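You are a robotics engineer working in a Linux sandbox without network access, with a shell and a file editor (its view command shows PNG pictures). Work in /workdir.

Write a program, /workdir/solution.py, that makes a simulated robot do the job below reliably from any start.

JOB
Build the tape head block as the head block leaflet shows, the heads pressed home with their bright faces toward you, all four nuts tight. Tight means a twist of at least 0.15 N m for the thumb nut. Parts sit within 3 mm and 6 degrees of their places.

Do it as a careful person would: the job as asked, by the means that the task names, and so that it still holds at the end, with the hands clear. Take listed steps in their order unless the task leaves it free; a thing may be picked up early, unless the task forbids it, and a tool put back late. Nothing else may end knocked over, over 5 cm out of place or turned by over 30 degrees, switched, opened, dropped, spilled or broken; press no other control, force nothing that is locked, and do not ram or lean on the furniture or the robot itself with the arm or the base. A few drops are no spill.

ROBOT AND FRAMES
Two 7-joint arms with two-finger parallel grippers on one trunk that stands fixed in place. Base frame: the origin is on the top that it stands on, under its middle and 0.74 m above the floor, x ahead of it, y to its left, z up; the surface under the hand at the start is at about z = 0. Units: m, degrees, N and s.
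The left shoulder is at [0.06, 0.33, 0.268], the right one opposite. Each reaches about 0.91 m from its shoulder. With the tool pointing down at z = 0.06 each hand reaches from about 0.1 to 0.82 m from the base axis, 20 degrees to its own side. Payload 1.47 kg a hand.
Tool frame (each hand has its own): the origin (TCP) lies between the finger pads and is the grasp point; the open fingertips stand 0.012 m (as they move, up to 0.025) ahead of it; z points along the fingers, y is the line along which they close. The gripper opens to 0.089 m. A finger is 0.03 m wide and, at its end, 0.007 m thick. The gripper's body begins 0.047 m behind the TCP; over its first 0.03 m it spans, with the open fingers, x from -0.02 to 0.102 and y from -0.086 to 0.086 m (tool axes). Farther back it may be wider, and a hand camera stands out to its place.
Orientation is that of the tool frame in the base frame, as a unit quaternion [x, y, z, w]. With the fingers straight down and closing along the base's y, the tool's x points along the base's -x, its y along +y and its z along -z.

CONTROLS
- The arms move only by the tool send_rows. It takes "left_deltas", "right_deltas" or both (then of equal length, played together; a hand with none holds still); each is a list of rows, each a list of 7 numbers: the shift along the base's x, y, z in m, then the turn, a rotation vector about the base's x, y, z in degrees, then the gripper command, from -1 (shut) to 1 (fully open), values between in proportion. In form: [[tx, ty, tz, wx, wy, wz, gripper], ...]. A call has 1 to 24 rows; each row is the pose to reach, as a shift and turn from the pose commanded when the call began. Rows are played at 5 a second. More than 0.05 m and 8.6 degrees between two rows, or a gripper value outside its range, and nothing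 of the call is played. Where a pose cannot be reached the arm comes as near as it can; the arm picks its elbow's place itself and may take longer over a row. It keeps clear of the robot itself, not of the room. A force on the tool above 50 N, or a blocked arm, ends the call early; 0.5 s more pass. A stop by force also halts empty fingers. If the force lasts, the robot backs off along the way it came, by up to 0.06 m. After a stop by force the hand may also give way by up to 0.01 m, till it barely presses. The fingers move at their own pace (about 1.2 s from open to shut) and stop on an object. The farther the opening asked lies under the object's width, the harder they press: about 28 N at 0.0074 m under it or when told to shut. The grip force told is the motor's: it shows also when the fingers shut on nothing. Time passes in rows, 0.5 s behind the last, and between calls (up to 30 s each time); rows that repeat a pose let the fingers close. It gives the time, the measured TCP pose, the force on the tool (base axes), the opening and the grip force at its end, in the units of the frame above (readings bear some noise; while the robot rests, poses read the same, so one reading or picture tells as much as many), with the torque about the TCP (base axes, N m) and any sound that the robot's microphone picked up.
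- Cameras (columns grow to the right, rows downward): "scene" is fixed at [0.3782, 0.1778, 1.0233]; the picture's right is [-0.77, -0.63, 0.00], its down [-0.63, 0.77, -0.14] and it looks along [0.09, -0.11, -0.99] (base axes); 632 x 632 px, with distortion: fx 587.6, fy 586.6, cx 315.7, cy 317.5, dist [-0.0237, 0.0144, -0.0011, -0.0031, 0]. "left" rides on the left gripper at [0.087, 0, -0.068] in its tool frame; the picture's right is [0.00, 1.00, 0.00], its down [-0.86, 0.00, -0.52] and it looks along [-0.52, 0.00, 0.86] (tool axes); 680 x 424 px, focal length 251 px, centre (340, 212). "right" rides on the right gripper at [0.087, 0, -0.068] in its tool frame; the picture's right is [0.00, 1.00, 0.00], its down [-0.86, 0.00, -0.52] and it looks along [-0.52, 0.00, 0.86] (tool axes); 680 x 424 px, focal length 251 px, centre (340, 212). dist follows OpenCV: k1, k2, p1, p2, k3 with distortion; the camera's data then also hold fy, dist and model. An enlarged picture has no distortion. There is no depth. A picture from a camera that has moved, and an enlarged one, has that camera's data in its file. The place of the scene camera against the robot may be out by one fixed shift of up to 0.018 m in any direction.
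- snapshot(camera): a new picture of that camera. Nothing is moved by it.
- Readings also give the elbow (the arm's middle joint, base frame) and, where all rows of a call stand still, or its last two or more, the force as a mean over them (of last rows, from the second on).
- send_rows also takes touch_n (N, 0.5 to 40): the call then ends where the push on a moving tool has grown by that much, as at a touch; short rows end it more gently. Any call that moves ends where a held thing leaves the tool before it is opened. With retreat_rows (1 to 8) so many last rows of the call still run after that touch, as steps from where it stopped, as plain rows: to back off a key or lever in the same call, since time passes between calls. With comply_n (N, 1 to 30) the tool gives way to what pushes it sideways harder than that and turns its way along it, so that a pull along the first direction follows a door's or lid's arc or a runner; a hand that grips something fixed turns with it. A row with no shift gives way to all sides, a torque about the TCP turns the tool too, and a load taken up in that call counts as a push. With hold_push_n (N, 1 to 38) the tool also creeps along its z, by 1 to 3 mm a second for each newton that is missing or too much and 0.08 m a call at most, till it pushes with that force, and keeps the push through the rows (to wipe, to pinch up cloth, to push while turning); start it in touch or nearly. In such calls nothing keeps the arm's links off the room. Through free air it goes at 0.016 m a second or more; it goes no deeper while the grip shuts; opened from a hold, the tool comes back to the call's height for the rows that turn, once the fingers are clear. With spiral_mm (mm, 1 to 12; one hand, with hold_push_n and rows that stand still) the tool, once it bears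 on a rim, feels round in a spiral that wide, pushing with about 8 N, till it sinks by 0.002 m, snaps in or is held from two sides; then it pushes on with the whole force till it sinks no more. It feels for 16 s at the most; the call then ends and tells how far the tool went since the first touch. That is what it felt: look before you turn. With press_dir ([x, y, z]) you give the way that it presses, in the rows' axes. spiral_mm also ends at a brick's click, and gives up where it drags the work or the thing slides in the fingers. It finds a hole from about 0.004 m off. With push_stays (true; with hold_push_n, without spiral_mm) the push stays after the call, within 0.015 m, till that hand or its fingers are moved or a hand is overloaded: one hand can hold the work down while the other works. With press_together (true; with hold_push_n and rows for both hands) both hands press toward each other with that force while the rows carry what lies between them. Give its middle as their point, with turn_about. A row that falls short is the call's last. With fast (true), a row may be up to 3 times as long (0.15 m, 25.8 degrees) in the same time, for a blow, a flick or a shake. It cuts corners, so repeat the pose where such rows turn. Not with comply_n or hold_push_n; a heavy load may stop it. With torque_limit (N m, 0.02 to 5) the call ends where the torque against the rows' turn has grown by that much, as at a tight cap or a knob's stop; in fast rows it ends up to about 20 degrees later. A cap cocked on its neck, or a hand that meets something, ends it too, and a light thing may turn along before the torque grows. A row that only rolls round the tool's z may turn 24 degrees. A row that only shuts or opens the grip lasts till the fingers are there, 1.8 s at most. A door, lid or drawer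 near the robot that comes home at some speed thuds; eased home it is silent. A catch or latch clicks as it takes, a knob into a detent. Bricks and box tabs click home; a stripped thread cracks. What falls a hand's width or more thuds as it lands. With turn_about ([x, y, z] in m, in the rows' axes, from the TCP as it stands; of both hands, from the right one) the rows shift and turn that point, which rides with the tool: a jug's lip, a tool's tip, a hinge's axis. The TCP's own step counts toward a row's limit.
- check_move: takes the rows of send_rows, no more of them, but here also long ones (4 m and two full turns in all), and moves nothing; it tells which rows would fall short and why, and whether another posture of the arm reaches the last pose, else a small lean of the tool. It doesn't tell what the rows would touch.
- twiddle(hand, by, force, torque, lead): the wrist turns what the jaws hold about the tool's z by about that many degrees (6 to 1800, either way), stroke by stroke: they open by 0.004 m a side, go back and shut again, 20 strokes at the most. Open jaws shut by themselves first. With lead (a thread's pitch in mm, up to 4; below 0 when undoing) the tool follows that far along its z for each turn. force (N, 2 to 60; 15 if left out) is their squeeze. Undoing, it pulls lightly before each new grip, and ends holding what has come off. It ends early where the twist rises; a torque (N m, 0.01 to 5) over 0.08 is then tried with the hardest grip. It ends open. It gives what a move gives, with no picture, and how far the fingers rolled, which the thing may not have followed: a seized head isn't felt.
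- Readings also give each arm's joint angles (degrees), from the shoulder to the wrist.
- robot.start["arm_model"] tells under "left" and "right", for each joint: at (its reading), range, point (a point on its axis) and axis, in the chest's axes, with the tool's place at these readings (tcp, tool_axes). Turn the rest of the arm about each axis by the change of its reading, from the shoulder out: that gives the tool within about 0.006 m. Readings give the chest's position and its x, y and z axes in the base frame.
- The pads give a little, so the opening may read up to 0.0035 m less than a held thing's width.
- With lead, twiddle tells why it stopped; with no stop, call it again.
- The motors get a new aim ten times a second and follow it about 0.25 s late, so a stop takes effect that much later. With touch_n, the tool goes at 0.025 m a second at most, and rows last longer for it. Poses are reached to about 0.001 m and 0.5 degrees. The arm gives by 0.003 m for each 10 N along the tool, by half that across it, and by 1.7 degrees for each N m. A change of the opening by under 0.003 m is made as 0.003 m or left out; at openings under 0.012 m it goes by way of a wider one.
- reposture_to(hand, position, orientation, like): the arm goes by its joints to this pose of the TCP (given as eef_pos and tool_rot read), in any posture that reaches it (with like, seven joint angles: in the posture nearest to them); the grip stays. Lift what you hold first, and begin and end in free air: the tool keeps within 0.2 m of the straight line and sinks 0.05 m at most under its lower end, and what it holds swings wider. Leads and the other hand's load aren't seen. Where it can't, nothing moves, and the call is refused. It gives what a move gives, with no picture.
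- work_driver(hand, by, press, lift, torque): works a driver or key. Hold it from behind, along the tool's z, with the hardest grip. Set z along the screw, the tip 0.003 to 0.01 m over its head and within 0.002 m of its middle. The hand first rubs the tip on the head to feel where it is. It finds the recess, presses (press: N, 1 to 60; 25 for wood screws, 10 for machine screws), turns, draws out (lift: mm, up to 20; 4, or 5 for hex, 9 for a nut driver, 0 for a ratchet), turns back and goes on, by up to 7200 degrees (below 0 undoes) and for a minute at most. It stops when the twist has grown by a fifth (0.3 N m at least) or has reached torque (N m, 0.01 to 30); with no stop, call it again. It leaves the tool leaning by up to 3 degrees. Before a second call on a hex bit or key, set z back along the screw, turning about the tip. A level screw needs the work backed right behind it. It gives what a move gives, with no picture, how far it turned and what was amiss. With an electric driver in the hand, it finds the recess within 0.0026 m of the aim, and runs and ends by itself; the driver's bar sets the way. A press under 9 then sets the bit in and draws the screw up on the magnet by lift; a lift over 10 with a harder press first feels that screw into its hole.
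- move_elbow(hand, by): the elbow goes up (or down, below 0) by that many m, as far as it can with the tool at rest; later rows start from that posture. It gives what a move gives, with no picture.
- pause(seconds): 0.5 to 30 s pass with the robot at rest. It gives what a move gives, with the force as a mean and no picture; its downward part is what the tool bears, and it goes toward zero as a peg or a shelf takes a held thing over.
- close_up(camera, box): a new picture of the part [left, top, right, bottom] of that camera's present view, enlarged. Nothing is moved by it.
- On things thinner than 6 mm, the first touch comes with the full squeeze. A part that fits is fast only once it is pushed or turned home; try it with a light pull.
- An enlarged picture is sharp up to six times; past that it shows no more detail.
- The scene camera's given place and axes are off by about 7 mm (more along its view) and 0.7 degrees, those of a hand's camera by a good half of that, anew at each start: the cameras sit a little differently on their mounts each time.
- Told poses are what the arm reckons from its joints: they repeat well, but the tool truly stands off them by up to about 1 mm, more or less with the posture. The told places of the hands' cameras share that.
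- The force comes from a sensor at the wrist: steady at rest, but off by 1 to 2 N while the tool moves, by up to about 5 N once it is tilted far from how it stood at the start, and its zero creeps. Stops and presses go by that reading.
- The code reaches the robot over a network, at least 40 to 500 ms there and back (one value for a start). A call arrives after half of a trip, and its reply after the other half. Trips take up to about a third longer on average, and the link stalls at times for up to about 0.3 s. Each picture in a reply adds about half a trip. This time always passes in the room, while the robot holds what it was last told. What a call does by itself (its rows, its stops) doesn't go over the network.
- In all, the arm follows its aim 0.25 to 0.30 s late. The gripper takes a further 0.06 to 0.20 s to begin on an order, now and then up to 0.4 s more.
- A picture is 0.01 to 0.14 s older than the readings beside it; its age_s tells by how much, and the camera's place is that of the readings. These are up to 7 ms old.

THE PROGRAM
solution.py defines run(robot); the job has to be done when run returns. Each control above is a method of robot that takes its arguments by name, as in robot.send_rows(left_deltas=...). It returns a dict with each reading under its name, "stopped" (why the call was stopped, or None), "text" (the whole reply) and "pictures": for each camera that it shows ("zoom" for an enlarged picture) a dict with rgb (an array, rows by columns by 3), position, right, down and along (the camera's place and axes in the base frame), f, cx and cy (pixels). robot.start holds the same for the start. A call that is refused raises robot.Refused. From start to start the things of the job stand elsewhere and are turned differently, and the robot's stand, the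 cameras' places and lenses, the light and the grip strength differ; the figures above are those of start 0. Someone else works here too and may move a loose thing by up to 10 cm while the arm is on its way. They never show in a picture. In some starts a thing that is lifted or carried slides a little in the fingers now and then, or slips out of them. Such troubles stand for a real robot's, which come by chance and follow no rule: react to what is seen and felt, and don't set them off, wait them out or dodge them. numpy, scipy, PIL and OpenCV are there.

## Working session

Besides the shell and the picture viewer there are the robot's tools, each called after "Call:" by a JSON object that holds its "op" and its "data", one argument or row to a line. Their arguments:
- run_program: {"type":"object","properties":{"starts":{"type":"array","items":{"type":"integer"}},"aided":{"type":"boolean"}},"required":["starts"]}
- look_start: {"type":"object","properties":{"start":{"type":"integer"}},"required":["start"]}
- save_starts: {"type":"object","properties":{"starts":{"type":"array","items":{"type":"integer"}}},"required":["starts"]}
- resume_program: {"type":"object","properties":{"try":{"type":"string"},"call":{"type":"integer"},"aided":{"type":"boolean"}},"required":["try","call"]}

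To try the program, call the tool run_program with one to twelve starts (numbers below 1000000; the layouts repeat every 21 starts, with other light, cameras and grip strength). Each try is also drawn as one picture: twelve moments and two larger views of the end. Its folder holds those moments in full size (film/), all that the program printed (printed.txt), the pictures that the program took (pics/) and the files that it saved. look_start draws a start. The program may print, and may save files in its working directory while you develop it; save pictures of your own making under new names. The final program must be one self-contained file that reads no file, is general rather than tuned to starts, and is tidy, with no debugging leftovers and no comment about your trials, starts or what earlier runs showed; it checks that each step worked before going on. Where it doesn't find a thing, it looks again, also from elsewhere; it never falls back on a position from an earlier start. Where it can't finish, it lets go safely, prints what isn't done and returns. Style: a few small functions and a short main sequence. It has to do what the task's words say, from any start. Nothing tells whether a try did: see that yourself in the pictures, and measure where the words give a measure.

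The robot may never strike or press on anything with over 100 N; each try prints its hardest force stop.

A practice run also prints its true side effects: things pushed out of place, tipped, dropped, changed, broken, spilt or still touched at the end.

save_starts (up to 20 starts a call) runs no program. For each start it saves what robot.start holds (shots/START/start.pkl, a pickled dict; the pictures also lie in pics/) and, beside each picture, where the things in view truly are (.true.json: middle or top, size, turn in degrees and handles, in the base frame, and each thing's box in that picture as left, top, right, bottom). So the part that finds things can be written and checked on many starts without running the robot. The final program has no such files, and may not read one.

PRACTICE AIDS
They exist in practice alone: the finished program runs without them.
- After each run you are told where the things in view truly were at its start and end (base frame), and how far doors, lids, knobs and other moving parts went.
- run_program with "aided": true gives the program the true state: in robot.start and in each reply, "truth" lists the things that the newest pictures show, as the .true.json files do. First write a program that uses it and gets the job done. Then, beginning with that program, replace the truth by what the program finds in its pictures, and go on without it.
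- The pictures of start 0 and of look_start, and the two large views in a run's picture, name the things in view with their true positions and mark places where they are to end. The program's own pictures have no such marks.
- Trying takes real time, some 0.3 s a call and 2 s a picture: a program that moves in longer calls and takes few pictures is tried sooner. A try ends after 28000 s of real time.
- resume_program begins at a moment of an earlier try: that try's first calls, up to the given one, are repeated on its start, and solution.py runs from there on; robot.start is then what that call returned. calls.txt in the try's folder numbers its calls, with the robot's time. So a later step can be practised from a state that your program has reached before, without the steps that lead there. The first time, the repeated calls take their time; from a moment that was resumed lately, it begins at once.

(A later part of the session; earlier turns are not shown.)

```bash
cd /workdir; wc -l dev/src/*.py dev/*.py; ls runs | tail -30
```

```text
    97 dev/src/a_geom.py
   139 dev/src/b_shapes.py
   203 dev/src/c_view.py
   157 dev/src/d_arm.py
   217 dev/src/e_scene.py
    86 dev/src/f_room.py
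   143 dev/src/g_grasp.py
   319 dev/src/h_job.py
    19 dev/cache.py
    32 dev/cal0.py
    28 dev/cal1.py
    30 dev/cal2.py
    14 dev/dbg.py
    43 dev/dims.py
    47 dev/dims2.py
     4 dev/ed.py
    12 dev/grip0.py
     5 dev/k1.py
    11 dev/k10.py
    11 dev/k11.py
    14 dev/k12.py
    21 dev/k13.py
    26 dev/k14.py
    12 dev/k15.py
     9 dev/k16.py
    17 dev/k17.py
    14 dev/k18.py
    22 dev/k19.py
    11 dev/k2.py
     7 dev/k20.py
    11 dev/k21.py
    18 dev/k22.py
    18 dev/k23.py
    12 dev/k24.py
     6 dev/k25.py
    21 dev/k3.py
    30 dev/k4.py
    13 dev/k5.py
    25 dev/k6.py
    26 dev/k7.py
    17 dev/k8.py
    10 dev/k9.py
    16 dev/kin0.py
    25 dev/lab.py
    18 dev/lay.py
    12 dev/mont.py
     7 dev/off.py
     1 dev/opt.py
    93 dev/spy.py
    56 dev/t0.py
    78 dev/t1.py
    22 dev/t2.py
    32 dev/t3.py
    46 dev/t4.py
   114 dev/v1.py
    51 dev/x0.py
   110 dev/x1.py
    32 dev/x2.py
    18 dev/x3.py
    41 dev/x5.py
  2749 total
019_start198
019_start200
019_start201
019_start202
019_start203
019_start204
019_start220
020_start189
021_start210
021_start211
021_start212
021_start219
021_start222
021_start223
021_start224
021_start225
021_start226
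021_start228
022_start214
022_start221
022_start229
022_start231
022_start233
022_start240
022_start243
022_start244
022_start246
022_start247
022_start249
022_start252
```

```bash
cd /workdir/dev; cat src/a_geom.py src/b_shapes.py src/c_view.py
```

```text
"""Builds the tape head block with two arms and their hand cameras.

Every part is found by fitting its edges to camera pictures. A part that lies badly or far
away is first stood upright on the bench; each one is then taken from above, measured in the
fingers, lined up with its place on the plate, put home by feel and checked by sight.
Poses are 4 x 4 matrices in metres; drawings of shapes are in millimetres.
"""
from collections import Counter
from contextlib import suppress
from dataclasses import dataclass, replace
from functools import cache, cached_property
from itertools import combinations, product
from operator import attrgetter

import cv2
import numpy as np
from numpy.linalg import inv, norm
from scipy import ndimage, sparse
from scipy.spatial.distance import cdist
from scipy.spatial.transform import Rotation

MM = 1e-3
X, Y, Z = np.eye(3)


class Trouble(Exception):
    """A step did not work and may be tried again."""


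# ---------------------------------------------------------------- geometry

def unit(v):
    return np.asarray(v, float) / norm(v, axis=-1, keepdims=True)


def shift(p):
    T = np.eye(4)
    T[:3, 3] = p
    return T


def pose(R, p=(0, 0, 0)):
    T = shift(p)
    T[:3, :3] = R[:3, :3]
    return T


def turn(axis, degrees):
    return pose(Rotation.from_rotvec(unit(axis) * degrees, degrees=True).as_matrix())


def nudge(x):
    return pose(Rotation.from_rotvec(x[3:6]).as_matrix(), x[:3])


def frame(z, x):
    """The rotation with this z axis and with its x axis as near to x as can be."""
    y = unit(np.cross(z, x))
    return pose(np.column_stack([np.cross(y, unit(z)), y, unit(z)]))


def apply(T, points):
    """Points moved by one pose, or by each of a stack of poses."""
    points = np.asarray(points, float)
    return points @ np.swapaxes(T[..., :3, :3], -1, -2) + (T[:3, 3] if T.ndim == 2 else T[:, None, :3, 3])


def rotation_between(A, B):
    """The rotation vector, in base axes and degrees, that takes pose A to pose B."""
    return Rotation.from_matrix(B[..., :3, :3] @ np.swapaxes(A[..., :3, :3], -1, -2)).as_rotvec(degrees=True)


def angle(a, b):
    return np.degrees(np.arccos(np.clip((unit(a) * unit(b)).sum(-1), -1, 1)))


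def distance(A, B):
    return norm(A[..., :3, 3] - B[..., :3, 3], axis=-1)


def raised(T, height):
    return shift(height * Z) @ T


def line(A, B, step=0.03):
    """Poses on the straight way from A to B, without A."""
    way, spin = (B - A)[:3, 3], rotation_between(A, B)
    count = int(max(1, np.ceil(norm(way) / step - 1e-6), np.ceil(norm(spin) / 8)))
    return [pose(nudge(np.r_[0, 0, 0, np.radians(spin) * t]) @ A, A[:3, 3] + way * t)
            for t in np.arange(1, count + 1) / count]


def pointing_down(yaw, tilt=0):
    """Tool orientation: the camera's side faces yaw, and the fingers lean that way by tilt."""
    return turn(Z, yaw) @ turn(Y, -tilt) @ frame(-Z, X)


# ---------------------------------------------------------------- shapes

STRIPE = 120.3


def circle(r, corners=40, x=0, y=0):
    a = np.arange(corners) * 2 * np.pi / corners
    return np.column_stack([x + r * np.cos(a), y + r * np.sin(a)])


def rectangle(width, depth, x=0, y=0):
    return np.array([(-1, -1), (1, -1), (1, 1), (-1, 1)]) * (width / 2, depth / 2) + (x, y)


def bowed(width, front, back, radius):
    """A rectangle whose front side is an arc."""
    a = np.linspace(-1, 1, 9) * np.arcsin(width / 2 / radius)
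    arc = np.column_stack([radius * np.sin(a), front + radius * (1 - np.cos(a))])
    return np.vstack([arc, [(width / 2, back), (-width / 2, back)]])


class Shape:
    """Convex prisms and flat marks, kept as short pieces of edge for matching with pictures."""

    def __init__(self, step=2.0):
        self.step, self.edges, self.hollow = step, np.zeros((0, 14)), np.zeros((0, 3))
        self.solids, self.corners = [], []

    def edge(self, a, b, left, right, sharp=True):
        """Adds rows of: middle, direction, the normals of both faces, sharpness, length."""
        count = max(1, int(norm(b - a) / self.step + 0.4))
        self.edges = np.vstack([self.edges] + [
            np.r_[(a + (b - a) * (i + 0.5) / count) * MM, unit(b - a), left, right, sharp, norm(b - a) / count]
            for i in range(count)])

    def mark(self, outline, z, facing=Z):
        points = np.column_stack([outline, np.broadcast_to(z, len(outline))])
        for a, b in zip(points, np.roll(points, -1, 0)):
            self.edge(a, b, facing, facing)
        return self

    def solid(self, outline, low, high):
        points = np.column_stack([outline, np.zeros(len(outline))])
        normals = unit(np.cross(np.roll(points, -1, 0) - points, Z))
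        self.solids.append((np.vstack([normals, Z, -Z]), np.r_[(normals * points).sum(1), high, -low] * MM))
        self.corners.append(np.vstack([points + low * Z, points + high * Z]) * MM)
        return points, normals

    def prism(self, outline, low, high):
        points, normals = self.solid(outline, low, high)
        for a, b, n, before in zip(points, np.roll(points, -1, 0), normals, np.roll(normals, 1, 0)):
            self.edge(a + high * Z, b + high * Z, n, Z)
            self.edge(a + low * Z, b + low * Z, n, -Z)
            self.edge(a + low * Z, a + high * Z, n, before, sharp=n @ before < 0.9)
        return self

    def hides(self, points, eye):
        hidden = np.zeros(len(points), bool)
        for normals, offsets in self.solids:
            slope = (eye - points) @ normals.T + 1e-12
            t = (offsets - 0.15 * MM - points @ normals.T) / slope
            hidden |= np.where(slope < 0, t, 0).max(1, initial=0) < np.where(slope > 0, t, 1).min(1)
        return hidden

    def seen_from(self, eye):
        """The visible edge pieces with their apparent lengths, shared out where pieces coincide."""
        ray = eye - self.edges[:, :3]
        left, right = (self.edges[:, 6:9] * ray).sum(1) > 0, (self.edges[:, 9:12] * ray).sum(1) > 0
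        edges = self.edges[np.where(self.edges[:, 12] > 0, left | right, left ^ right)]
        edges = edges[~self.hides(edges[:, :3], eye)]
        spots, runs = np.cross(edges[:, :3], unit(eye)) / MM, np.cross(edges[:, 3:6], unit(eye))
        crowd = np.exp(-cdist(spots, spots, "sqeuclidean") / 3) * np.abs(runs @ runs.T) @ edges[:, 13] / 3.07
        slant = norm(runs, axis=1)
        edges[:, 13] *= slant / np.maximum(1, crowd / (slant + 1e-6))
        return edges

    @cache
    def seen_along(self, direction):
        return self.seen_from(0.3 * unit(direction))


def spool(radius, height, bore=3.3, waist=None, flange=0, hub=None):
    shape, top = Shape(), height / 2
    if waist:
        shape.prism(circle(radius), top - flange, top).prism(circle(radius), -top, flange - top)
        shape.prism(circle(waist), flange - top, top - flange)
    else:
        shape.prism(circle(radius), -top, top)
    for side, ring in product((1, -1), [circle(bore, 16)] + ([circle(hub, 32)] if hub else [])):
        shape.mark(ring, side * top, side * Z)
    return shape


def nut_shape():
    shape = Shape().prism(circle(12.2), -3, 7).prism(circle(6.7, 24), -7, -3)
    return shape.mark(circle(2.8, 16), 7).mark(circle(2.8, 16), -7, -Z)


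def head_shape():
    shape = Shape().prism(bowed(21.8, -10.3, 10.3, 15), -11, 11)
    return shape.prism(rectangle(14.6, 7.6, 0, 2.4), -19, -11).prism(bowed(16.3, -10.55, -6.5, 15), -7, 11.1)


def shield_shape():
    shape, (w, d, h), t = Shape(), (14, 13, 13.5), 1.7
    for outline, low in ((rectangle(2 * w, 2 * d), h - t), (rectangle(2 * w, t, 0, d - t / 2), -h),
                         (rectangle(t, 2 * d, w - t / 2), -h), (rectangle(t, 2 * d, t / 2 - w), -h)):
        shape.solid(outline, low, h)
    for s in (1, -1):
        for a, b, left, right in (
                ((w, -d, h), (w, d, h), X, Z), ((w, -d, -h), (w, d, -h), X, -Z),
                ((w, d, -h), (w, d, h), X, Y), ((w, -d, -h), (w, -d, h), X, -Y),
                ((0, d, h), (w, d, h), Y, Z), ((0, -d, h), (w, -d, h), -Y, Z), ((0, d, -h), (w, d, -h), Y, -Z),
                ((w - t, -d, -h), (w - t, -d, h - t), -X, -Y), ((0, -d, h - t), (w - t, -d, h - t), -Z, -Y),
                ((w - t, -d, -h), (w - t, d - t, -h), -X, -Z), ((0, d - t, -h), (w - t, d - t, -h), -Y, -Z),
                ((w, -d, h - t), (w, d, h - t), X, X), ((0, d, h - t), (w, d, h - t), Y, Y),
                ((w - t, d, -h), (w - t, d, h - t), Y, Y)):
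            shape.edge(*(np.array(v) * (s, 1, 1) for v in (a, b, left, right)))
    shape.hollow = np.array(list(product((-8, 0, 8), (-2, 3, 8), (-10, -5, 0, 5)))) * MM
    return shape


def cover_shape():
    shape = Shape(3).prism(rectangle(37.7, 199.4), -4, 4).mark(rectangle(6.4, STRIPE), 4.4)
    for y, side in product((84, -84), (1, -1)):
        shape.mark(circle(3.8, 12, 0, y), 4 * side, side * Z)
    return shape


def plate_shape():
    """Seen from the front, x runs to the right and y to the back; z = 0 is the top face."""
    shape = Shape(3).mark(rectangle(268.7, 119.4), 0).mark(rectangle(69.5, 11.55, 0, -47.15), 0.5)
    for x in (-44, 0, 44):
        shape.mark(rectangle(25.15, 5, x, 5.85), 0.5)
    return shape


PLATE = plate_shape()
LEAFLET = Shape(6).mark(rectangle(420, 125, 0, 62.5), (0, 0, 266, 266), unit((0, -266, 125)))


# ---------------------------------------------------------------- pictures

BINS, BORDER, CHANCE = 8, 40, 0.4


def contrast(step, brightness):
    return np.tanh(step / (6 + 0.1 * brightness))


class View:
    """A picture with its camera's pose, and the means to compare shapes with it."""

    def __init__(self, picture, told, camera, focus, blockers=()):
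        self.told, self.camera, self.focus, self.blockers = told, camera, focus, list(blockers)
        self.f, self.centre = picture["f"], np.array([picture["cx"], picture["cy"]]) - 0.5
        self.image = cv2.GaussianBlur(picture["rgb"].astype(np.float32), (0, 0), 0.8)
        self.size = np.array(self.image.shape[1::-1])

    @property
    def eye(self):
        return self.camera[:3, 3]

    def project(self, points, camera=None):
        local = apply(inv(self.camera if camera is None else camera), points)
        return self.f * local[..., :2] / local[..., 2:] + self.centre

    def scale(self, point):
        """Pixels to a millimetre at that point."""
        return self.f * MM / ((point - self.eye) @ self.camera[:3, 2])

    def shows(self, pixels, margin=3):
        return ((pixels > margin) & (pixels < self.size - 1 - margin)).all(-1)

    def sample(self, pixels):
        pixels = pixels.astype(np.float32)
        return cv2.remap(self.image, pixels[..., 0], pixels[..., 1], cv2.INTER_LINEAR,
                         borderMode=cv2.BORDER_REPLICATE)

    def colour(self, shape, T):
        """The mean red, green and blue of the shape's body."""
        hull = cv2.convexHull(self.project(apply(T, shape.corners[0] * 0.8)).clip(0, self.size - 1).astype(np.int32))
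        return self.image[cv2.fillConvexPoly(np.zeros(self.image.shape[:2], np.uint8), hull, 1) > 0].mean(0)

    def gloom(self, shape, T):
        """A score for how dark the shape's hollow is, where it can be seen."""
        points = shape.hollow[~shape.hides(shape.hollow, apply(inv(T), self.eye))]
        light = self.sample(self.project(apply(T, points))[None]).mean(2) if len(points) else np.zeros(0)
        return 3 * np.clip(np.log(0.25 * np.median(self.image[::8, ::8]) / (light + 1)), -1, 1).sum()

    def stripes(self):
        """For each thin bright line on a darker ground, the rays to its two ends."""
        size = int(16 * self.scale(self.focus))
        ridge = cv2.morphologyEx(np.log(self.image.mean(2) + 10), cv2.MORPH_TOPHAT, np.ones((size, size)))
        for level in (0.25, 0.5, 0.8):
            for contour in cv2.findContours(np.uint8(ridge > level), cv2.RETR_LIST, cv2.CHAIN_APPROX_NONE)[0]:
                middle, sides, slope = cv2.minAreaRect(contour)
                if max(sides) > max(3 * size, 7 * min(sides)):
                    along = turn(Z, slope)[:2, np.argmax(sides)] * max(sides) / 2
                    ends = np.insert((middle + np.outer((1, -1), along) - self.centre) / self.f, 2, 1, axis=1)
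                    yield unit(ends @ self.camera[:3, :3].T)

    def outline(self, shape, T):
        """The shape's visible edge pieces: points, pixels, picture normals, apparent lengths."""
        edges = shape.seen_from(apply(inv(T), self.eye))
        points = apply(T, edges[:, :3])
        pixels = self.project(points)
        along = self.project(points + 0.1 * MM * edges[:, 3:6] @ T[:3, :3].T) - pixels + 1e-9
        keep = self.shows(pixels)
        for blocker, place in self.blockers:
            keep &= ~blocker.hides(apply(inv(place), points), apply(inv(place), self.eye))
        return edges[keep, :3], pixels[keep], unit(along[keep])[:, ::-1] * (-1, 1), edges[keep, 13]

    def match(self, shape, T, reach):
        """For each visible edge piece: the best picture edge within reach (mm), its merit, its length."""
        points, pixels, normals, lengths = self.outline(shape, T)
        if not len(points):
            return points, pixels, normals, lengths, lengths
        reach = max(1.3, reach * self.scale(T[:3, 3]))
        steps = np.arange(-int(reach) - 3, int(reach) + 4)
        lines = pixels[:, None] + steps[:, None] * normals[:, None]
        profile = sum(self.sample(lines + side * normals[:, None, ::-1] * (1, -1)) for side in (-2, 0, 2)) / 3
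        slope = norm(profile[:, 2:] - profile[:, :-2], axis=2)
        peaks = (slope[:, 1:-1] >= slope[:, :-2]) & (slope[:, 1:-1] > slope[:, 2:])
        merit = peaks * contrast(slope[:, 1:-1], profile[:, 2:-2].mean(2)) * np.exp(-0.7 * (steps[2:-2] / reach) ** 2)
        rows, best = np.arange(len(points)), merit.argmax(1)
        a, b, c = (slope[rows, best + i] for i in range(3))
        offset = steps[best + 2] + np.clip(0.5 * (a - c) / np.minimum(a - 2 * b + c, -1e-6), -0.5, 0.5)
        return points, pixels + offset[:, None] * normals, normals, merit[rows, best], lengths

    @cached_property
    def edge_maps(self):
        """Coarse maps of edge evidence, one for each edge direction, and their cell size in pixels."""
        shrink = max(1.0, 0.5 * self.scale(self.focus))
        image = cv2.resize(self.image, None, fx=1 / shrink, fy=1 / shrink, interpolation=cv2.INTER_AREA)
        gx, gy = (cv2.Sobel(image, cv2.CV_32F, dx, 1 - dx) / 4 for dx in (1, 0))
        tensor = ((gx + 1j * gy) ** 2).sum(2)
        step, heading = np.sqrt(np.abs(tensor)), np.angle(tensor) / 2
        strength = contrast(step, image.mean(2)) * (step > 0.8 * cv2.dilate(step, np.ones((3, 3))))
        maps = [cv2.dilate(strength * np.cos(heading - k * np.pi / BINS) ** 8, np.ones((3, 3))) for k in range(BINS)]
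        maps = [cv2.resize(cv2.GaussianBlur(m, (0, 0), 0.8), None, fx=0.5, fy=0.5, interpolation=cv2.INTER_AREA)
                for m in maps]
        return np.pad(np.array(maps) - CHANCE, [(0, 0)] + [(BORDER, BORDER)] * 2), 2 * shrink

    def evidence(self, shape, poses, offsets):
        """A rough score, in mm of edge borne out, for each pose moved by each offset."""
        (maps, cell), middle = self.edge_maps, poses[0, :3, 3]
        eyes = np.einsum("nji,nj->ni", poses[:, :3, :3], self.eye - poses[:, :3, 3])
        seen = [shape.seen_along(tuple(d)) for d in np.rint(7 * unit(eyes)).tolist()]
        edges, rows = np.vstack(seen), np.repeat(np.arange(len(poses)), [len(s) for s in seen])
        points, tangents = np.einsum("nij,nkj->kni", poses[rows, :3, :3], edges[:, :6].reshape(-1, 2, 3))
        pixels = self.project(points + poses[rows, :3, 3])
        along = self.project(points + poses[rows, :3, 3] + MM * tangents) - pixels
        bins = np.rint(np.arctan2(along[:, 0], -along[:, 1]) * BINS / np.pi).astype(int) % BINS
        u, v = np.rint((pixels + 0.5) / cell - 0.5 + BORDER).astype(int).T
        cells, columns = np.unique(np.ravel_multi_index((bins, v, u), maps.shape, mode="clip"), return_inverse=True)
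        moves = np.rint((self.project(middle + offsets) - self.project(middle)) / cell) @ (1, maps.shape[2])
        moves, which = np.unique(moves.astype(int), return_inverse=True)
        table = sparse.csr_matrix((edges[:, 13].astype(np.float32), (rows, columns)), (len(poses), len(cells)))
        return (table @ maps.take(cells[:, None] + moves, mode="clip"))[:, which]


def lattice(reach, step, heights=(0,)):
    """Offsets on a grid given in mm."""
    line = np.arange(-int(reach / step), int(reach / step) + 1) * step
    return np.array(list(product(line, line, heights))) * MM


def search(shape, poses, views, offsets):
    """Each pose at its best offset, and its rough score there."""
    scores = sum(view.evidence(shape, poses, offsets) for view in views) / len(views)
    poses = poses.copy()
    poses[:, :3, 3] += offsets[scores.argmax(1)]
    return poses, scores.max(1)


def robust_step(errors, matches, spread, scale, drift=0):
    """A Gauss-Newton step that shrugs off stray edges; spread limits how far unknowns drift."""
    count, weights = len(spread), np.concatenate([m[3] * m[4] / 2 for m in matches])
    start = errors(np.zeros(count))
    J = np.column_stack([(errors(1e-5 * e) - start) / 1e-5 for e in np.eye(count)])
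    x, stiffness = np.zeros(count), np.asarray(spread) ** -2.0
    for _ in range(5):
        w = weights / (1 + ((start + J @ x) / scale) ** 2) ** 2
        x = -np.linalg.solve(J.T @ (J * w[:, None]) + np.diag(stiffness), J.T @ (w * start) + stiffness * drift)
    return x


def edge_errors(views, matches, T, cameras):
    return np.concatenate([((view.project(apply(T, points), camera) - pixels) * normals).sum(1)
                           for view, camera, (points, pixels, normals, *_) in zip(views, cameras, matches)])


def fit(shape, T, views, spread=(3, 3, 3, 5, 5, 5), reaches=(1.5, 1, 0.6, 0.4), axes=np.eye(4)):
    """The pose near T that suits the views; spread (mm, degrees) is taken along the given axes."""
    spread = np.r_[np.multiply(spread[:3], MM), np.radians(spread[3:])]
    drift = np.zeros(6)
    for reach in reaches:
        matches, pivot = [view.match(shape, T, reach) for view in views], pose(axes, T[:3, 3])
        rest = inv(pivot) @ T
        x = robust_step(lambda x: edge_errors(views, matches, pivot @ nudge(x) @ rest, [None] * len(views)),
                        matches, spread, max(1, 0.5 * reach * views[0].scale(T[:3, 3])), drift)
        T, drift = pivot @ nudge(x) @ rest, drift + x
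    return T


def agreement(shape, T, views):
    """How much of the shape's edge the views bear out: in mm above chance, and as a share."""
    poses = [fit(shape, T, [view], (1.5, 1.5, 1.5, 0.2, 0.2, 0.2), (2, 1.2, 0.8, 0.5)) for view in views]
    merit, lengths = np.hstack([view.match(shape, own, 0.5)[3:] for view, own in zip(views, poses)])
    score = (merit - CHANCE) @ lengths + sum(view.gloom(shape, T) for view in views)
    return score / len(views), merit @ lengths / (lengths.sum() + 1)


def find(shape, T, views, reach, swing, heights=(0,)):
    """The pose of a large level thing within reach (mm) and swing (degrees) of T."""
    for reach, step, yaws in ((reach, 4, np.arange(-swing, swing, 2)), (20, 2, range(-4, 5)), (8, 1, (-1, 0, 1))):
        found = [search(shape, T[None] @ turn(Z, yaw), views, lattice(reach, step, heights)) for yaw in yaws]
        T, heights = max(found, key=lambda pair: pair[1][0])[0][0], np.divide(heights, 3)
    return fit(shape, T, views, (5, 5, 2, 0.01, 0.01, 2), (3, 2, 1))


def fit_plate(view, guess):
    """The plate's pose in one view, from a guess that may be out by a centimetre or two."""
    for reach in (24, 8, 3):
        ray = unit(guess[:3, 3] - view.eye) * MM
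        poses = np.array([shift(depth * ray) @ guess @ turn(Z, yaw)
                          for depth, yaw in product(range(-16, 17, 2), np.arange(-3, 3.1, 0.6))])
        poses, scores = search(PLATE, poses, [view], lattice(reach, 1))
        guess = poses[scores.argmax()]
    return fit(PLATE, guess, [view], (5, 5, 5, 1, 1, 1), (1.5, 1.5, 1, 1, 0.5))


def fit_mount(views, plate):
    """The camera's error on its mount and the plate's pose, from views of the plate."""
    error, matches = np.eye(4), [view.match(PLATE, fit_plate(view, plate), 0.6) for view in views]
    for scale in (30, 10, 4, 2, 1, 1):
        x = robust_step(lambda x: edge_errors(views, matches, plate @ nudge(x[6:]),
                                              [view.told @ error @ nudge(x) for view in views]),
                        matches, [0.01] * 3 + [0.01] * 3 + [0.02] * 3 + [0.001, 0.001, 0.05], scale)
        error, plate = error @ nudge(x), plate @ nudge(x[6:])
    return error, plate
```

```bash
cd /workdir/dev; cat src/d_arm.py src/e_scene.py
```

```text
# ---------------------------------------------------------------- arms

MOUNT = shift((0.087, 0, -0.068)) @ frame((-0.518, 0, 0.855), Y)
FOCAL, PICTURE, FULL_WIDTH = 251.4, np.array([680, 424]), 0.089


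def fingertips(width):
    """How far the fingertips stand ahead of the tool's origin at this opening."""
    return 0.025 - 0.013 * (np.maximum(width - 0.010, 0) / 0.079) ** 2


def finger_shape(width):
    tip, shape = fingertips(width) / MM, Shape()
    for side in (1, -1):
        shape.solid(rectangle(32, 9, 0, side * (width / MM / 2 + 4)), tip - 60, tip + 1)
        shape.solid(rectangle(32, 16, 0, side * (width / MM / 2 + 8)), tip - 60, tip - 16)
    return shape


def hand_balls(width, opening):
    """Balls (x, y, z, radius; tool's frame) for all that the hand sweeps between two openings."""
    tip, inner, outer = fingertips(width) / MM, width / MM / 2, opening / MM / 2
    half = np.array([*product(np.linspace(-15, 15, 5), (inner, outer + 6.5), (tip, tip - 8), [0]),
                     *product((-15, -5, 5, 15), (inner, outer + 14), (tip - 17, tip - 30), [0]),
                     *product((-6, 6), (outer + 8, outer + 30), (-40, -65), [15]),
                     (0, 25, -72, 28), (0, 25, -105, 32), (0, 64, -72, 20), (0, 58, -95, 24)])
    middle = [(0, 0, -150, 45), (0, 0, -200, 48), (55, 0, -80, 18), (92, 0, -74, 22)]
    return np.vstack([half, half * (1, -1, 1, 1), middle]) * MM


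class Arm:
    """One arm with its hand camera. Poses are kept in the frame that the cameras agree on."""

    def __init__(self, robot, name, side):
        self.robot, self.name, self.side = robot, name, side
        model = robot.start["arm_model"][name]
        chest = pose(np.array(robot.start["chest axes"]).T, robot.start["chest position"])
        self.axes, self.pivots = unit(np.array(model["axis"]) @ chest[:3, :3].T), apply(chest, model["point"])
        self.zero, self.limits = np.array(model["at"]), np.array(model["range"])
        self.home = chest @ shift(model["tcp"]) @ frame(model["tool_axes"][2], model["tool_axes"][0])
        self.rest = shift(self.pivots[0] + (0.16, 0.05 * side, 0.15)) @ pointing_down(0)
        self.opening, self.load = FULL_WIDTH, None
        self.mount_error, self.offset, self.bias = np.eye(4), np.zeros(3), np.zeros(3)
        self.read(robot.start)
        self.aim = self.tool.copy()

    def read(self, reply):
        R = Rotation.from_quat(reply[self.name + "_tool_rot"]).as_matrix()
        self.tool = pose(R, np.add(reply[self.name + "_eef_pos"], self.bias))
        self.joints, self.width = np.array(reply[self.name + "_joint angles"]), reply[self.name + "_width"]
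        return reply

    def balls(self):
        """Balls for the hand as it is, and for what it holds."""
        balls = hand_balls(min(self.width, self.opening), max(self.width, self.opening))
        if self.load is None:
            return balls
        points = apply(self.load.pose, self.load.kind.shape.edges[::7, :3])
        return np.vstack([balls, np.column_stack([points, np.full(len(points), 2 * MM)])])

    def chain(self, joints):
        """For rows of joint angles: the tool's poses, and a point and the axis of each joint."""
        T, pivots, axes = np.tile(np.eye(4), (len(joints), 1, 1)), [], []
        for pivot, axis, change in zip(self.pivots, self.axes, (joints - self.zero).T):
            pivots.append(T[:, :3, :3] @ pivot + T[:, :3, 3])
            axes.append(T[:, :3, :3] @ axis)
            step = np.tile(np.eye(4), (len(joints), 1, 1))
            step[:, :3, :3] = Rotation.from_rotvec(np.outer(change, axis), degrees=True).as_matrix()
            step[:, :3, 3] = pivot - step[:, :3, :3] @ pivot
            T = T @ step
        return T @ self.home, np.stack(pivots, 1), np.stack(axes, 1)

    def solve(self, goals):
        """Joint angles with the elbow up for each goal, and the degrees they have to spare."""
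        out = goals[:, :3, 3] - 0.25 * goals[:, :3, 2] - self.pivots[0]
        joints = np.tile([0.0, 20, 0, 90, 0, 60, 0], (len(goals), 1))
        joints[:, 0] = self.axes[0, 2] * np.degrees(np.arctan2(out[:, 1], out[:, 0]))
        T, _, axes = self.chain(joints)
        roll = Rotation.from_rotvec(rotation_between(T, goals), degrees=True).as_quat()
        joints[:, 6] = np.degrees(2 * np.arctan((roll[:, :3] * axes[:, 6]).sum(1) / (roll[:, 3] + 1e-12)))
        for _ in range(20):
            T, pivots, axes = self.chain(joints)
            error = np.hstack([goals[:, :3, 3] - T[:, :3, 3], 0.3 * np.radians(rotation_between(T, goals))])
            J = np.concatenate([np.cross(axes, T[:, None, :3, 3] - pivots), 0.3 * axes], 2)
            J[:, 2] = 0
            step = (J @ np.linalg.solve(J.transpose(0, 2, 1) @ J + 1e-4 * np.eye(6), error[..., None]))[..., 0]
            joints += np.degrees(step / np.maximum(1, np.abs(step).max(1, keepdims=True) / 0.3))
            joints[:, 6] = (joints[:, 6] + 180) % 360 - 180
        spare = np.column_stack([joints - self.limits[:, 0] - 12, self.limits[:, 1] - 12 - joints, joints[:, 3] - 34])
        return joints, np.where(norm(error, axis=1) < 0.5 * MM, spare.min(1), -90)

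    def links(self, joints):
        """Points along the arm, for rows of joint angles."""
        pivots, t = self.chain(joints)[1], np.linspace(0, 1, 6)[:, None]
        return np.hstack([pivots[:, [a]] * (1 - t) + pivots[:, [b]] * t for a, b in ((1, 2), (3, 4), (4, 6))])[:, 3:]

    def through(self, stations):
        """Rows of joint angles that lead through the stations in steps short enough to play."""
        rows = [stations[:1]]
        for a, b in zip(stations, stations[1:]):
            T = self.chain(np.linspace(a, b, 21))[0]
            steps = np.r_[distance(T[1:], T[:-1]) / 0.04, norm(rotation_between(T[1:], T[:-1]), axis=1) / 7.5]
            rows.append(np.linspace(a, b, int(20 * steps.max()) + 2)[1:])
        return np.vstack(rows)

    def raise_elbow(self):
        """The arm lets its elbow drift as it moves; this brings it back up, where the plans expect it."""
        planned, actual = self.chain(np.vstack([self.solve(self.tool[None])[0], self.joints]))[1][:, 3]
        if norm(planned - actual) > 0.04:
            self.read(self.robot.move_elbow(hand=self.name, by=0.2))

    def play(self, path, **options):
        """Follows a list of poses; returns why it was stopped, or None."""
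        for start in range(0, len(path), 20):
            poses = path[start:start + 20]
            rows = [[*(T - self.aim)[:3, 3], *rotation_between(self.aim, T), 2 * self.opening / FULL_WIDTH - 1]
                    for T in poses]
            reply = self.read(self.robot.send_rows(**{self.name + "_deltas": np.array(rows).tolist()}, **options))
            self.aim = self.tool.copy() if reply["stopped"] or "hold_push_n" in options else poses[-1].copy()
            if reply["stopped"]:
                return reply["stopped"]
        return None

    def move(self, goal, step=0.03, **options):
        return self.play(line(self.aim, goal, step), **options)

    def rise(self, height):
        return self.move(raised(self.aim, height))

    def grip(self, opening):
        self.opening = float(np.clip(opening, 0, FULL_WIDTH))
        self.play([self.aim] * 2)

    def twiddle(self, **how):
        """Turns what is between the jaws, and leaves them open; returns why it stopped, or None."""
        reply = self.read(self.robot.twiddle(hand=self.name, **how))
        self.aim, self.opening, self.load = self.tool.copy(), self.width, None
        return reply["stopped"]

    def look(self, points, margin=0.0):
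        """An enlarged view of the points; it also tells where the tool truly stands."""
        points = np.reshape(points, (-1, 3))
        local = apply(inv(self.tool @ MOUNT @ self.mount_error), points)
        depths = np.maximum(local[:, 2:], 0.02)
        pixels = FOCAL * local[:, :2] / depths + PICTURE / 2
        span = np.ptp(pixels, axis=0) + 2 * margin * FOCAL / depths.mean()
        half = PICTURE / 2 * np.clip((span / PICTURE).max(), 1 / 6, 1)
        middle = np.clip((pixels.min(0) + pixels.max(0)) / 2, half, PICTURE - half)
        box = np.r_[middle - half, middle + half].round().astype(int).tolist()
        picture = self.robot.close_up(camera=self.name, box=box)["pictures"]["zoom"]
        told = shift(picture["position"] + self.offset) @ frame(picture["along"], picture["right"])
        tool = told @ inv(MOUNT)
        self.bias = self.bias + (tool - self.tool)[:3, 3]
        self.tool, self.aim = tool, tool.copy()
        return View(picture, told, told @ self.mount_error, points.mean(0), [(finger_shape(self.width), tool)])


# ---------------------------------------------------------------- parts and room

ASKEW, BY_SCORE = 8, attrgetter("score")


def attitudes(ups, step):
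    """Orientations with one of these directions of the part up, at every yaw."""
    return np.array([turn(Z, yaw) @ frame(up, (1, 1e-3, 1e-6)).T for up in ups for yaw in range(0, 360, step)])


def is_flat(T, degrees=3):
    return np.abs(T[..., 2, :3]).max(-1) > np.cos(np.radians(degrees))


def tipped(*degrees):
    return attitudes([(0, np.sin(a), np.cos(a)) for a in np.radians(degrees)], 12)


SPOOL, KNOB = tipped(0, 20, 35, 50, 70, 90), tipped(0, 20, 35, 50, 70, 90, 110, 130, 155, 180)
BOX = attitudes([v for v in product(range(-2, 3), repeat=3) if 0 in v and 2 in np.abs(v)], 12)


@dataclass(eq=False)
class Kind:
    """A sort of part. To fit it, the fingertips reach bite (mm) past its middle and push (N) it home;
    let go while leaning by lean (degrees) or less, it comes to stand upright."""
    name: str
    shape: Shape
    size: tuple
    attitudes: np.ndarray
    bite: float
    lean: float
    push: float = 10

    @property
    def round(self):
        return self.attitudes is SPOOL or self.attitudes is KNOB

    @property
    def yaws(self):
        """Turns about its own axis after which the part looks the same."""
        return range(0, 360, 15) if self.round else (0,) if self.attitudes is BOX else (0, 180)

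    def depth(self, T):
        """How far the part reaches below its origin in these poses."""
        return -(T[..., 2, :3] @ np.vstack(self.shape.corners).T).min(-1)

    def twist(self, A, B):
        """The angle between two poses, as far as it can be told on this part."""
        if not self.round:
            return norm(rotation_between(A, B), axis=-1)
        apart = angle(A[..., :3, 2], B[..., :3, 2])
        return np.minimum(apart, 180 - apart) if self.attitudes is SPOOL else apart


HEAD = head_shape()
ERASE, RECORD, PLAY = (Kind(name + " head", HEAD, (22, 20.8, 22), BOX, bite=5, lean=0, push=20)
                       for name in ("erase", "record", "play"))
SHIELD = Kind("hum shield", shield_shape(), (28, 26, 27), BOX, bite=6, lean=30, push=15)
GUIDE = Kind("tape guide", spool(9, 31, waist=6.5, flange=12), (18, 18, 31), SPOOL, bite=6, lean=15)
COLLAR = Kind("nylon collar", spool(9, 11.8, 3.4), (18, 18, 12), SPOOL, bite=3, lean=30)
IDLER = Kind("idler roller", spool(19, 16, waist=15.5, flange=4), (38, 38, 16), SPOOL, bite=6, lean=45)
PINCH = Kind("pinch roller", spool(21, 15.8, hub=11), (42, 42, 16), SPOOL, bite=5, lean=45)
NUT = Kind("thumb nut", nut_shape(), (24.5, 24.5, 14), KNOB, bite=-1, lean=15)
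COVER = Kind("head cover", cover_shape(), (38, 200, 8), attitudes([Z], 2)[:90], bite=2, lean=0)
SMALL = (ERASE, SHIELD, GUIDE, COLLAR, IDLER, PINCH, NUT)

# Upright blocks: x, y, half length, half width, corner radius, top; all but ROBOT in the plate's frame.
ROBOT = [(0, 0, 0, 0, 50, 170), (0, 0, 0, 0, 30, 1000), (60, 330, 0, 0, 70, 330), (60, -330, 0, 0, 70, 330)]
PINS = [(-84, 27, 0, 0, 3, 50), (84, 27, 0, 0, 3, 50), (-105, -31, 0, 0, 3, 39), (105, -31, 0, 0, 3, 39),
        (78, -31, 0, 0, 5, 34)]
GROUND = [(0, 0, 2000, 2000, 0, -30), (0, 55, 388, 139, 0, -20), (0, 0, 135, 60, 0, 0), (-235, -60, 73, 17, 0, -8),
          *[(384 * s, 55, 4, 140, 0, -8) for s in (1, -1)], *[(43 * s, 120, 4, 30, 0, -8) for s in (1, -1)]]


def blocks(T, rows):
    """Upright blocks in the base frame: x, y, half length, half width, corner radius, top, yaw."""
    rows = np.array(rows, float) * MM
    return np.column_stack([apply(T, rows[:, :3] * (1, 1, 0))[:, :2], rows[:, 2:5], rows[:, 5] + T[2, 3],
                            np.full(len(rows), np.arctan2(T[1, 0], T[0, 0]))])


def beside(block, points):
    x, y, length, width, radius, _, yaw = block
    local = (points[..., 0] - x + 1j * (points[..., 1] - y)) * np.exp(-1j * yaw)
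    a, b = np.abs(local.real) - length, np.abs(local.imag) - width
    return np.hypot(np.maximum(a, 0), np.maximum(b, 0)) + np.minimum(np.maximum(a, b), 0) - radius


def gap(obstacles, points, radii):
    """For each row of balls, the least distance to any block (up to 5 cm; below 0 inside one)."""
    least = np.full(len(points), 0.05)
    for block in obstacles:
        over = points[..., 2] - block[5]
        near = np.flatnonzero((over - radii).min(1) < least)
        aside, over = beside(block, points[near]), over[near]
        apart = np.hypot(np.maximum(aside, 0), np.maximum(over, 0)) + np.minimum(np.maximum(aside, over), 0)
        least[near] = np.minimum(least[near], (apart - radii).min(1))
    return least


def ball_gap(obstacles, poses, balls):
    return gap(obstacles, apply(poses, balls[:, :3]), balls[:, 3])


def ground(plate, point):
    """The spot on the bench, tray or plate under a point."""
    return np.r_[point[:2], max(block[5] for block in blocks(plate, GROUND) if beside(block, point) < 0)]


@dataclass(eq=False)
class Thing:
    kind: Kind
    pose: np.ndarray
    score: float = 0
    share: float = 0

    @property
    def at(self):
        return self.pose[:3, 3]

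    @property
    def sure(self):
        return self.score > 20 and self.share > 0.55

    def same_as(self, other):
        """Only the shield can share its place with another part."""
        return norm(self.at - other.at) < 0.01 and (self.kind is SHIELD) == (other.kind is SHIELD)

    def block(self):
        corners = apply(self.pose, np.vstack(self.kind.shape.corners))
        if self.kind.round and abs(self.pose[2, 2]) > 0.98:
            return [*self.at[:2], 0, 0, self.kind.size[0] / 2 * MM, corners[:, 2].max(), 0]
        middle, size, yaw = cv2.minAreaRect(corners[:, :2].astype(np.float32))
        return [*middle, size[0] / 2, size[1] / 2, 0, corners[:, 2].max(), np.radians(yaw)]


def blobs(view, plate, x, y, *half):
    """Places in a tile of the bench that differ from what lies along and across them."""
    steps = [np.arange(-h - 0.03, h + 0.03, 2 * MM) for h in half]
    grid = np.stack(np.meshgrid(x + steps[0], y + steps[1], -0.008), -1)[:, :, 0]
    points = apply(plate, grid.reshape(-1, 3))
    pixels = view.project(points).reshape(*grid.shape[:2], 2)
    image = np.log(view.sample(pixels) + 15)
    odd = np.min([norm(image - ndimage.median_filter(image, size, mode="mirror"), axis=2)
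                  for size in ((45, 1, 1), (1, 45, 1))], axis=0)
    odd = ndimage.gaussian_filter(np.tanh(odd / 0.4), 3)
    peaks = (odd == ndimage.maximum_filter(odd, 7)) & (odd > 0.3) & view.shows(pixels, 12)
    peaks &= (np.abs(grid[..., :2] - (x, y)) < np.add(half, 0.004)).all(-1)
    return [ground(plate, point) for point in points[peaks.ravel()]]


def crossing(eyes, rays):
    """The point nearest to these lines of sight, and by how much they miss it."""
    across = np.eye(3) - rays[:, :, None] * rays[:, None]
    point = np.linalg.solve(across.sum(0), (across @ eyes[..., None]).sum(0))[:, 0]
    return point, norm(across @ (point - eyes)[..., None])


def cover_guesses(views):
    """Poses for the cover, wherever two views show a stripe of the right length."""
    for a, b in combinations(views, 2):
        for first, second, order in product(a.stripes(), b.stripes(), (1, -1)):
            ends, misses = zip(*(crossing(np.array([a.eye, b.eye]), np.array(rays))
                                 for rays in zip(first, second[::order])))
            way = ends[1] - ends[0]
            if max(misses) < 0.004 and abs(norm(way) - STRIPE * MM) < 0.007 and abs(way[2]) < 0.07:
                level = pose(frame(way, np.cross(way, Z)), np.mean(ends, axis=0)) @ turn(X, 90)
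                poses = np.array([level @ turn(Y, roll) @ shift(-0.0044 * Z) for roll in (0, 15, -15, 30, -30)])
                yield max((Thing(COVER, T, *agreement(COVER.shape, T, [a, b])) for T in poses), key=BY_SCORE)


def guesses(kind, spot, views, offsets, count):
    """The likeliest ways, all different, in which a part of this kind may rest near a spot."""
    if kind is COVER:
        return cover_guesses(views)
    poses, found = kind.attitudes.copy(), []
    poses[:, :3, 3] = spot + np.outer(kind.depth(poses), Z)
    poses, scores = search(kind.shape, poses, views, offsets)
    scores -= ASKEW * ~is_flat(poses)
    for _ in range(count):
        found.append(Thing(kind, poses[scores.argmax()], scores.max()))
        scores[kind.twist(poses, found[-1].pose) < 25] = -np.inf
    return found


def settle(kind, T, views, rise, tilt):
    """A resting part's pose fitted to the views; a head that lies can also roll on its curved face."""
    roll = 8 if kind.shape is HEAD and abs(T[2, 2]) < 0.5 else tilt
    return fit(kind.shape, T, views, (3, 3, rise, roll, tilt, 6), (1.5, 1.5, 1, 0.6, 0.4), frame(Z, T[:3, 2] + 1e-3))


def refind(thing, view):
    """The thing's pose in a new view, or None if it is no longer there."""
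    poses, _ = search(thing.kind.shape, thing.pose[None], [view], lattice(3.5, 0.5))
    T = settle(thing.kind, poses[0], [view], 0.01, 0.01)
    return T if agreement(thing.kind.shape, T, [view])[1] > 0.5 else None


def refined(thing, views):
    kind, flat = thing.kind, is_flat(thing.pose, 0.5)
    T = settle(kind, thing.pose, views, 3, 0.05 if flat else 8)
    score, share = agreement(kind.shape, T, views)
    if kind.shape is HEAD:
        red, green, _ = np.mean([view.colour(HEAD, T) for view in views], axis=0)
        kind = RECORD if red > 1.35 * green + 15 else PLAY if green > 1.1 * red + 5 else ERASE
    return Thing(kind, T, score - ASKEW * ~(flat | is_flat(T)), share)


def recognise(kinds, spot, views, offsets, count, known):
    """The likeliest thing that rests near a spot and is not known yet."""
    rough = [thing for kind in kinds for thing in guesses(kind, spot, views, offsets, count)
             if not any(map(thing.same_as, known))]
    rough = sorted(rough, key=BY_SCORE)[-count:]
    return max((refined(thing, views) for thing in rough), key=BY_SCORE, default=Thing(kinds[0], shift(spot)))
```

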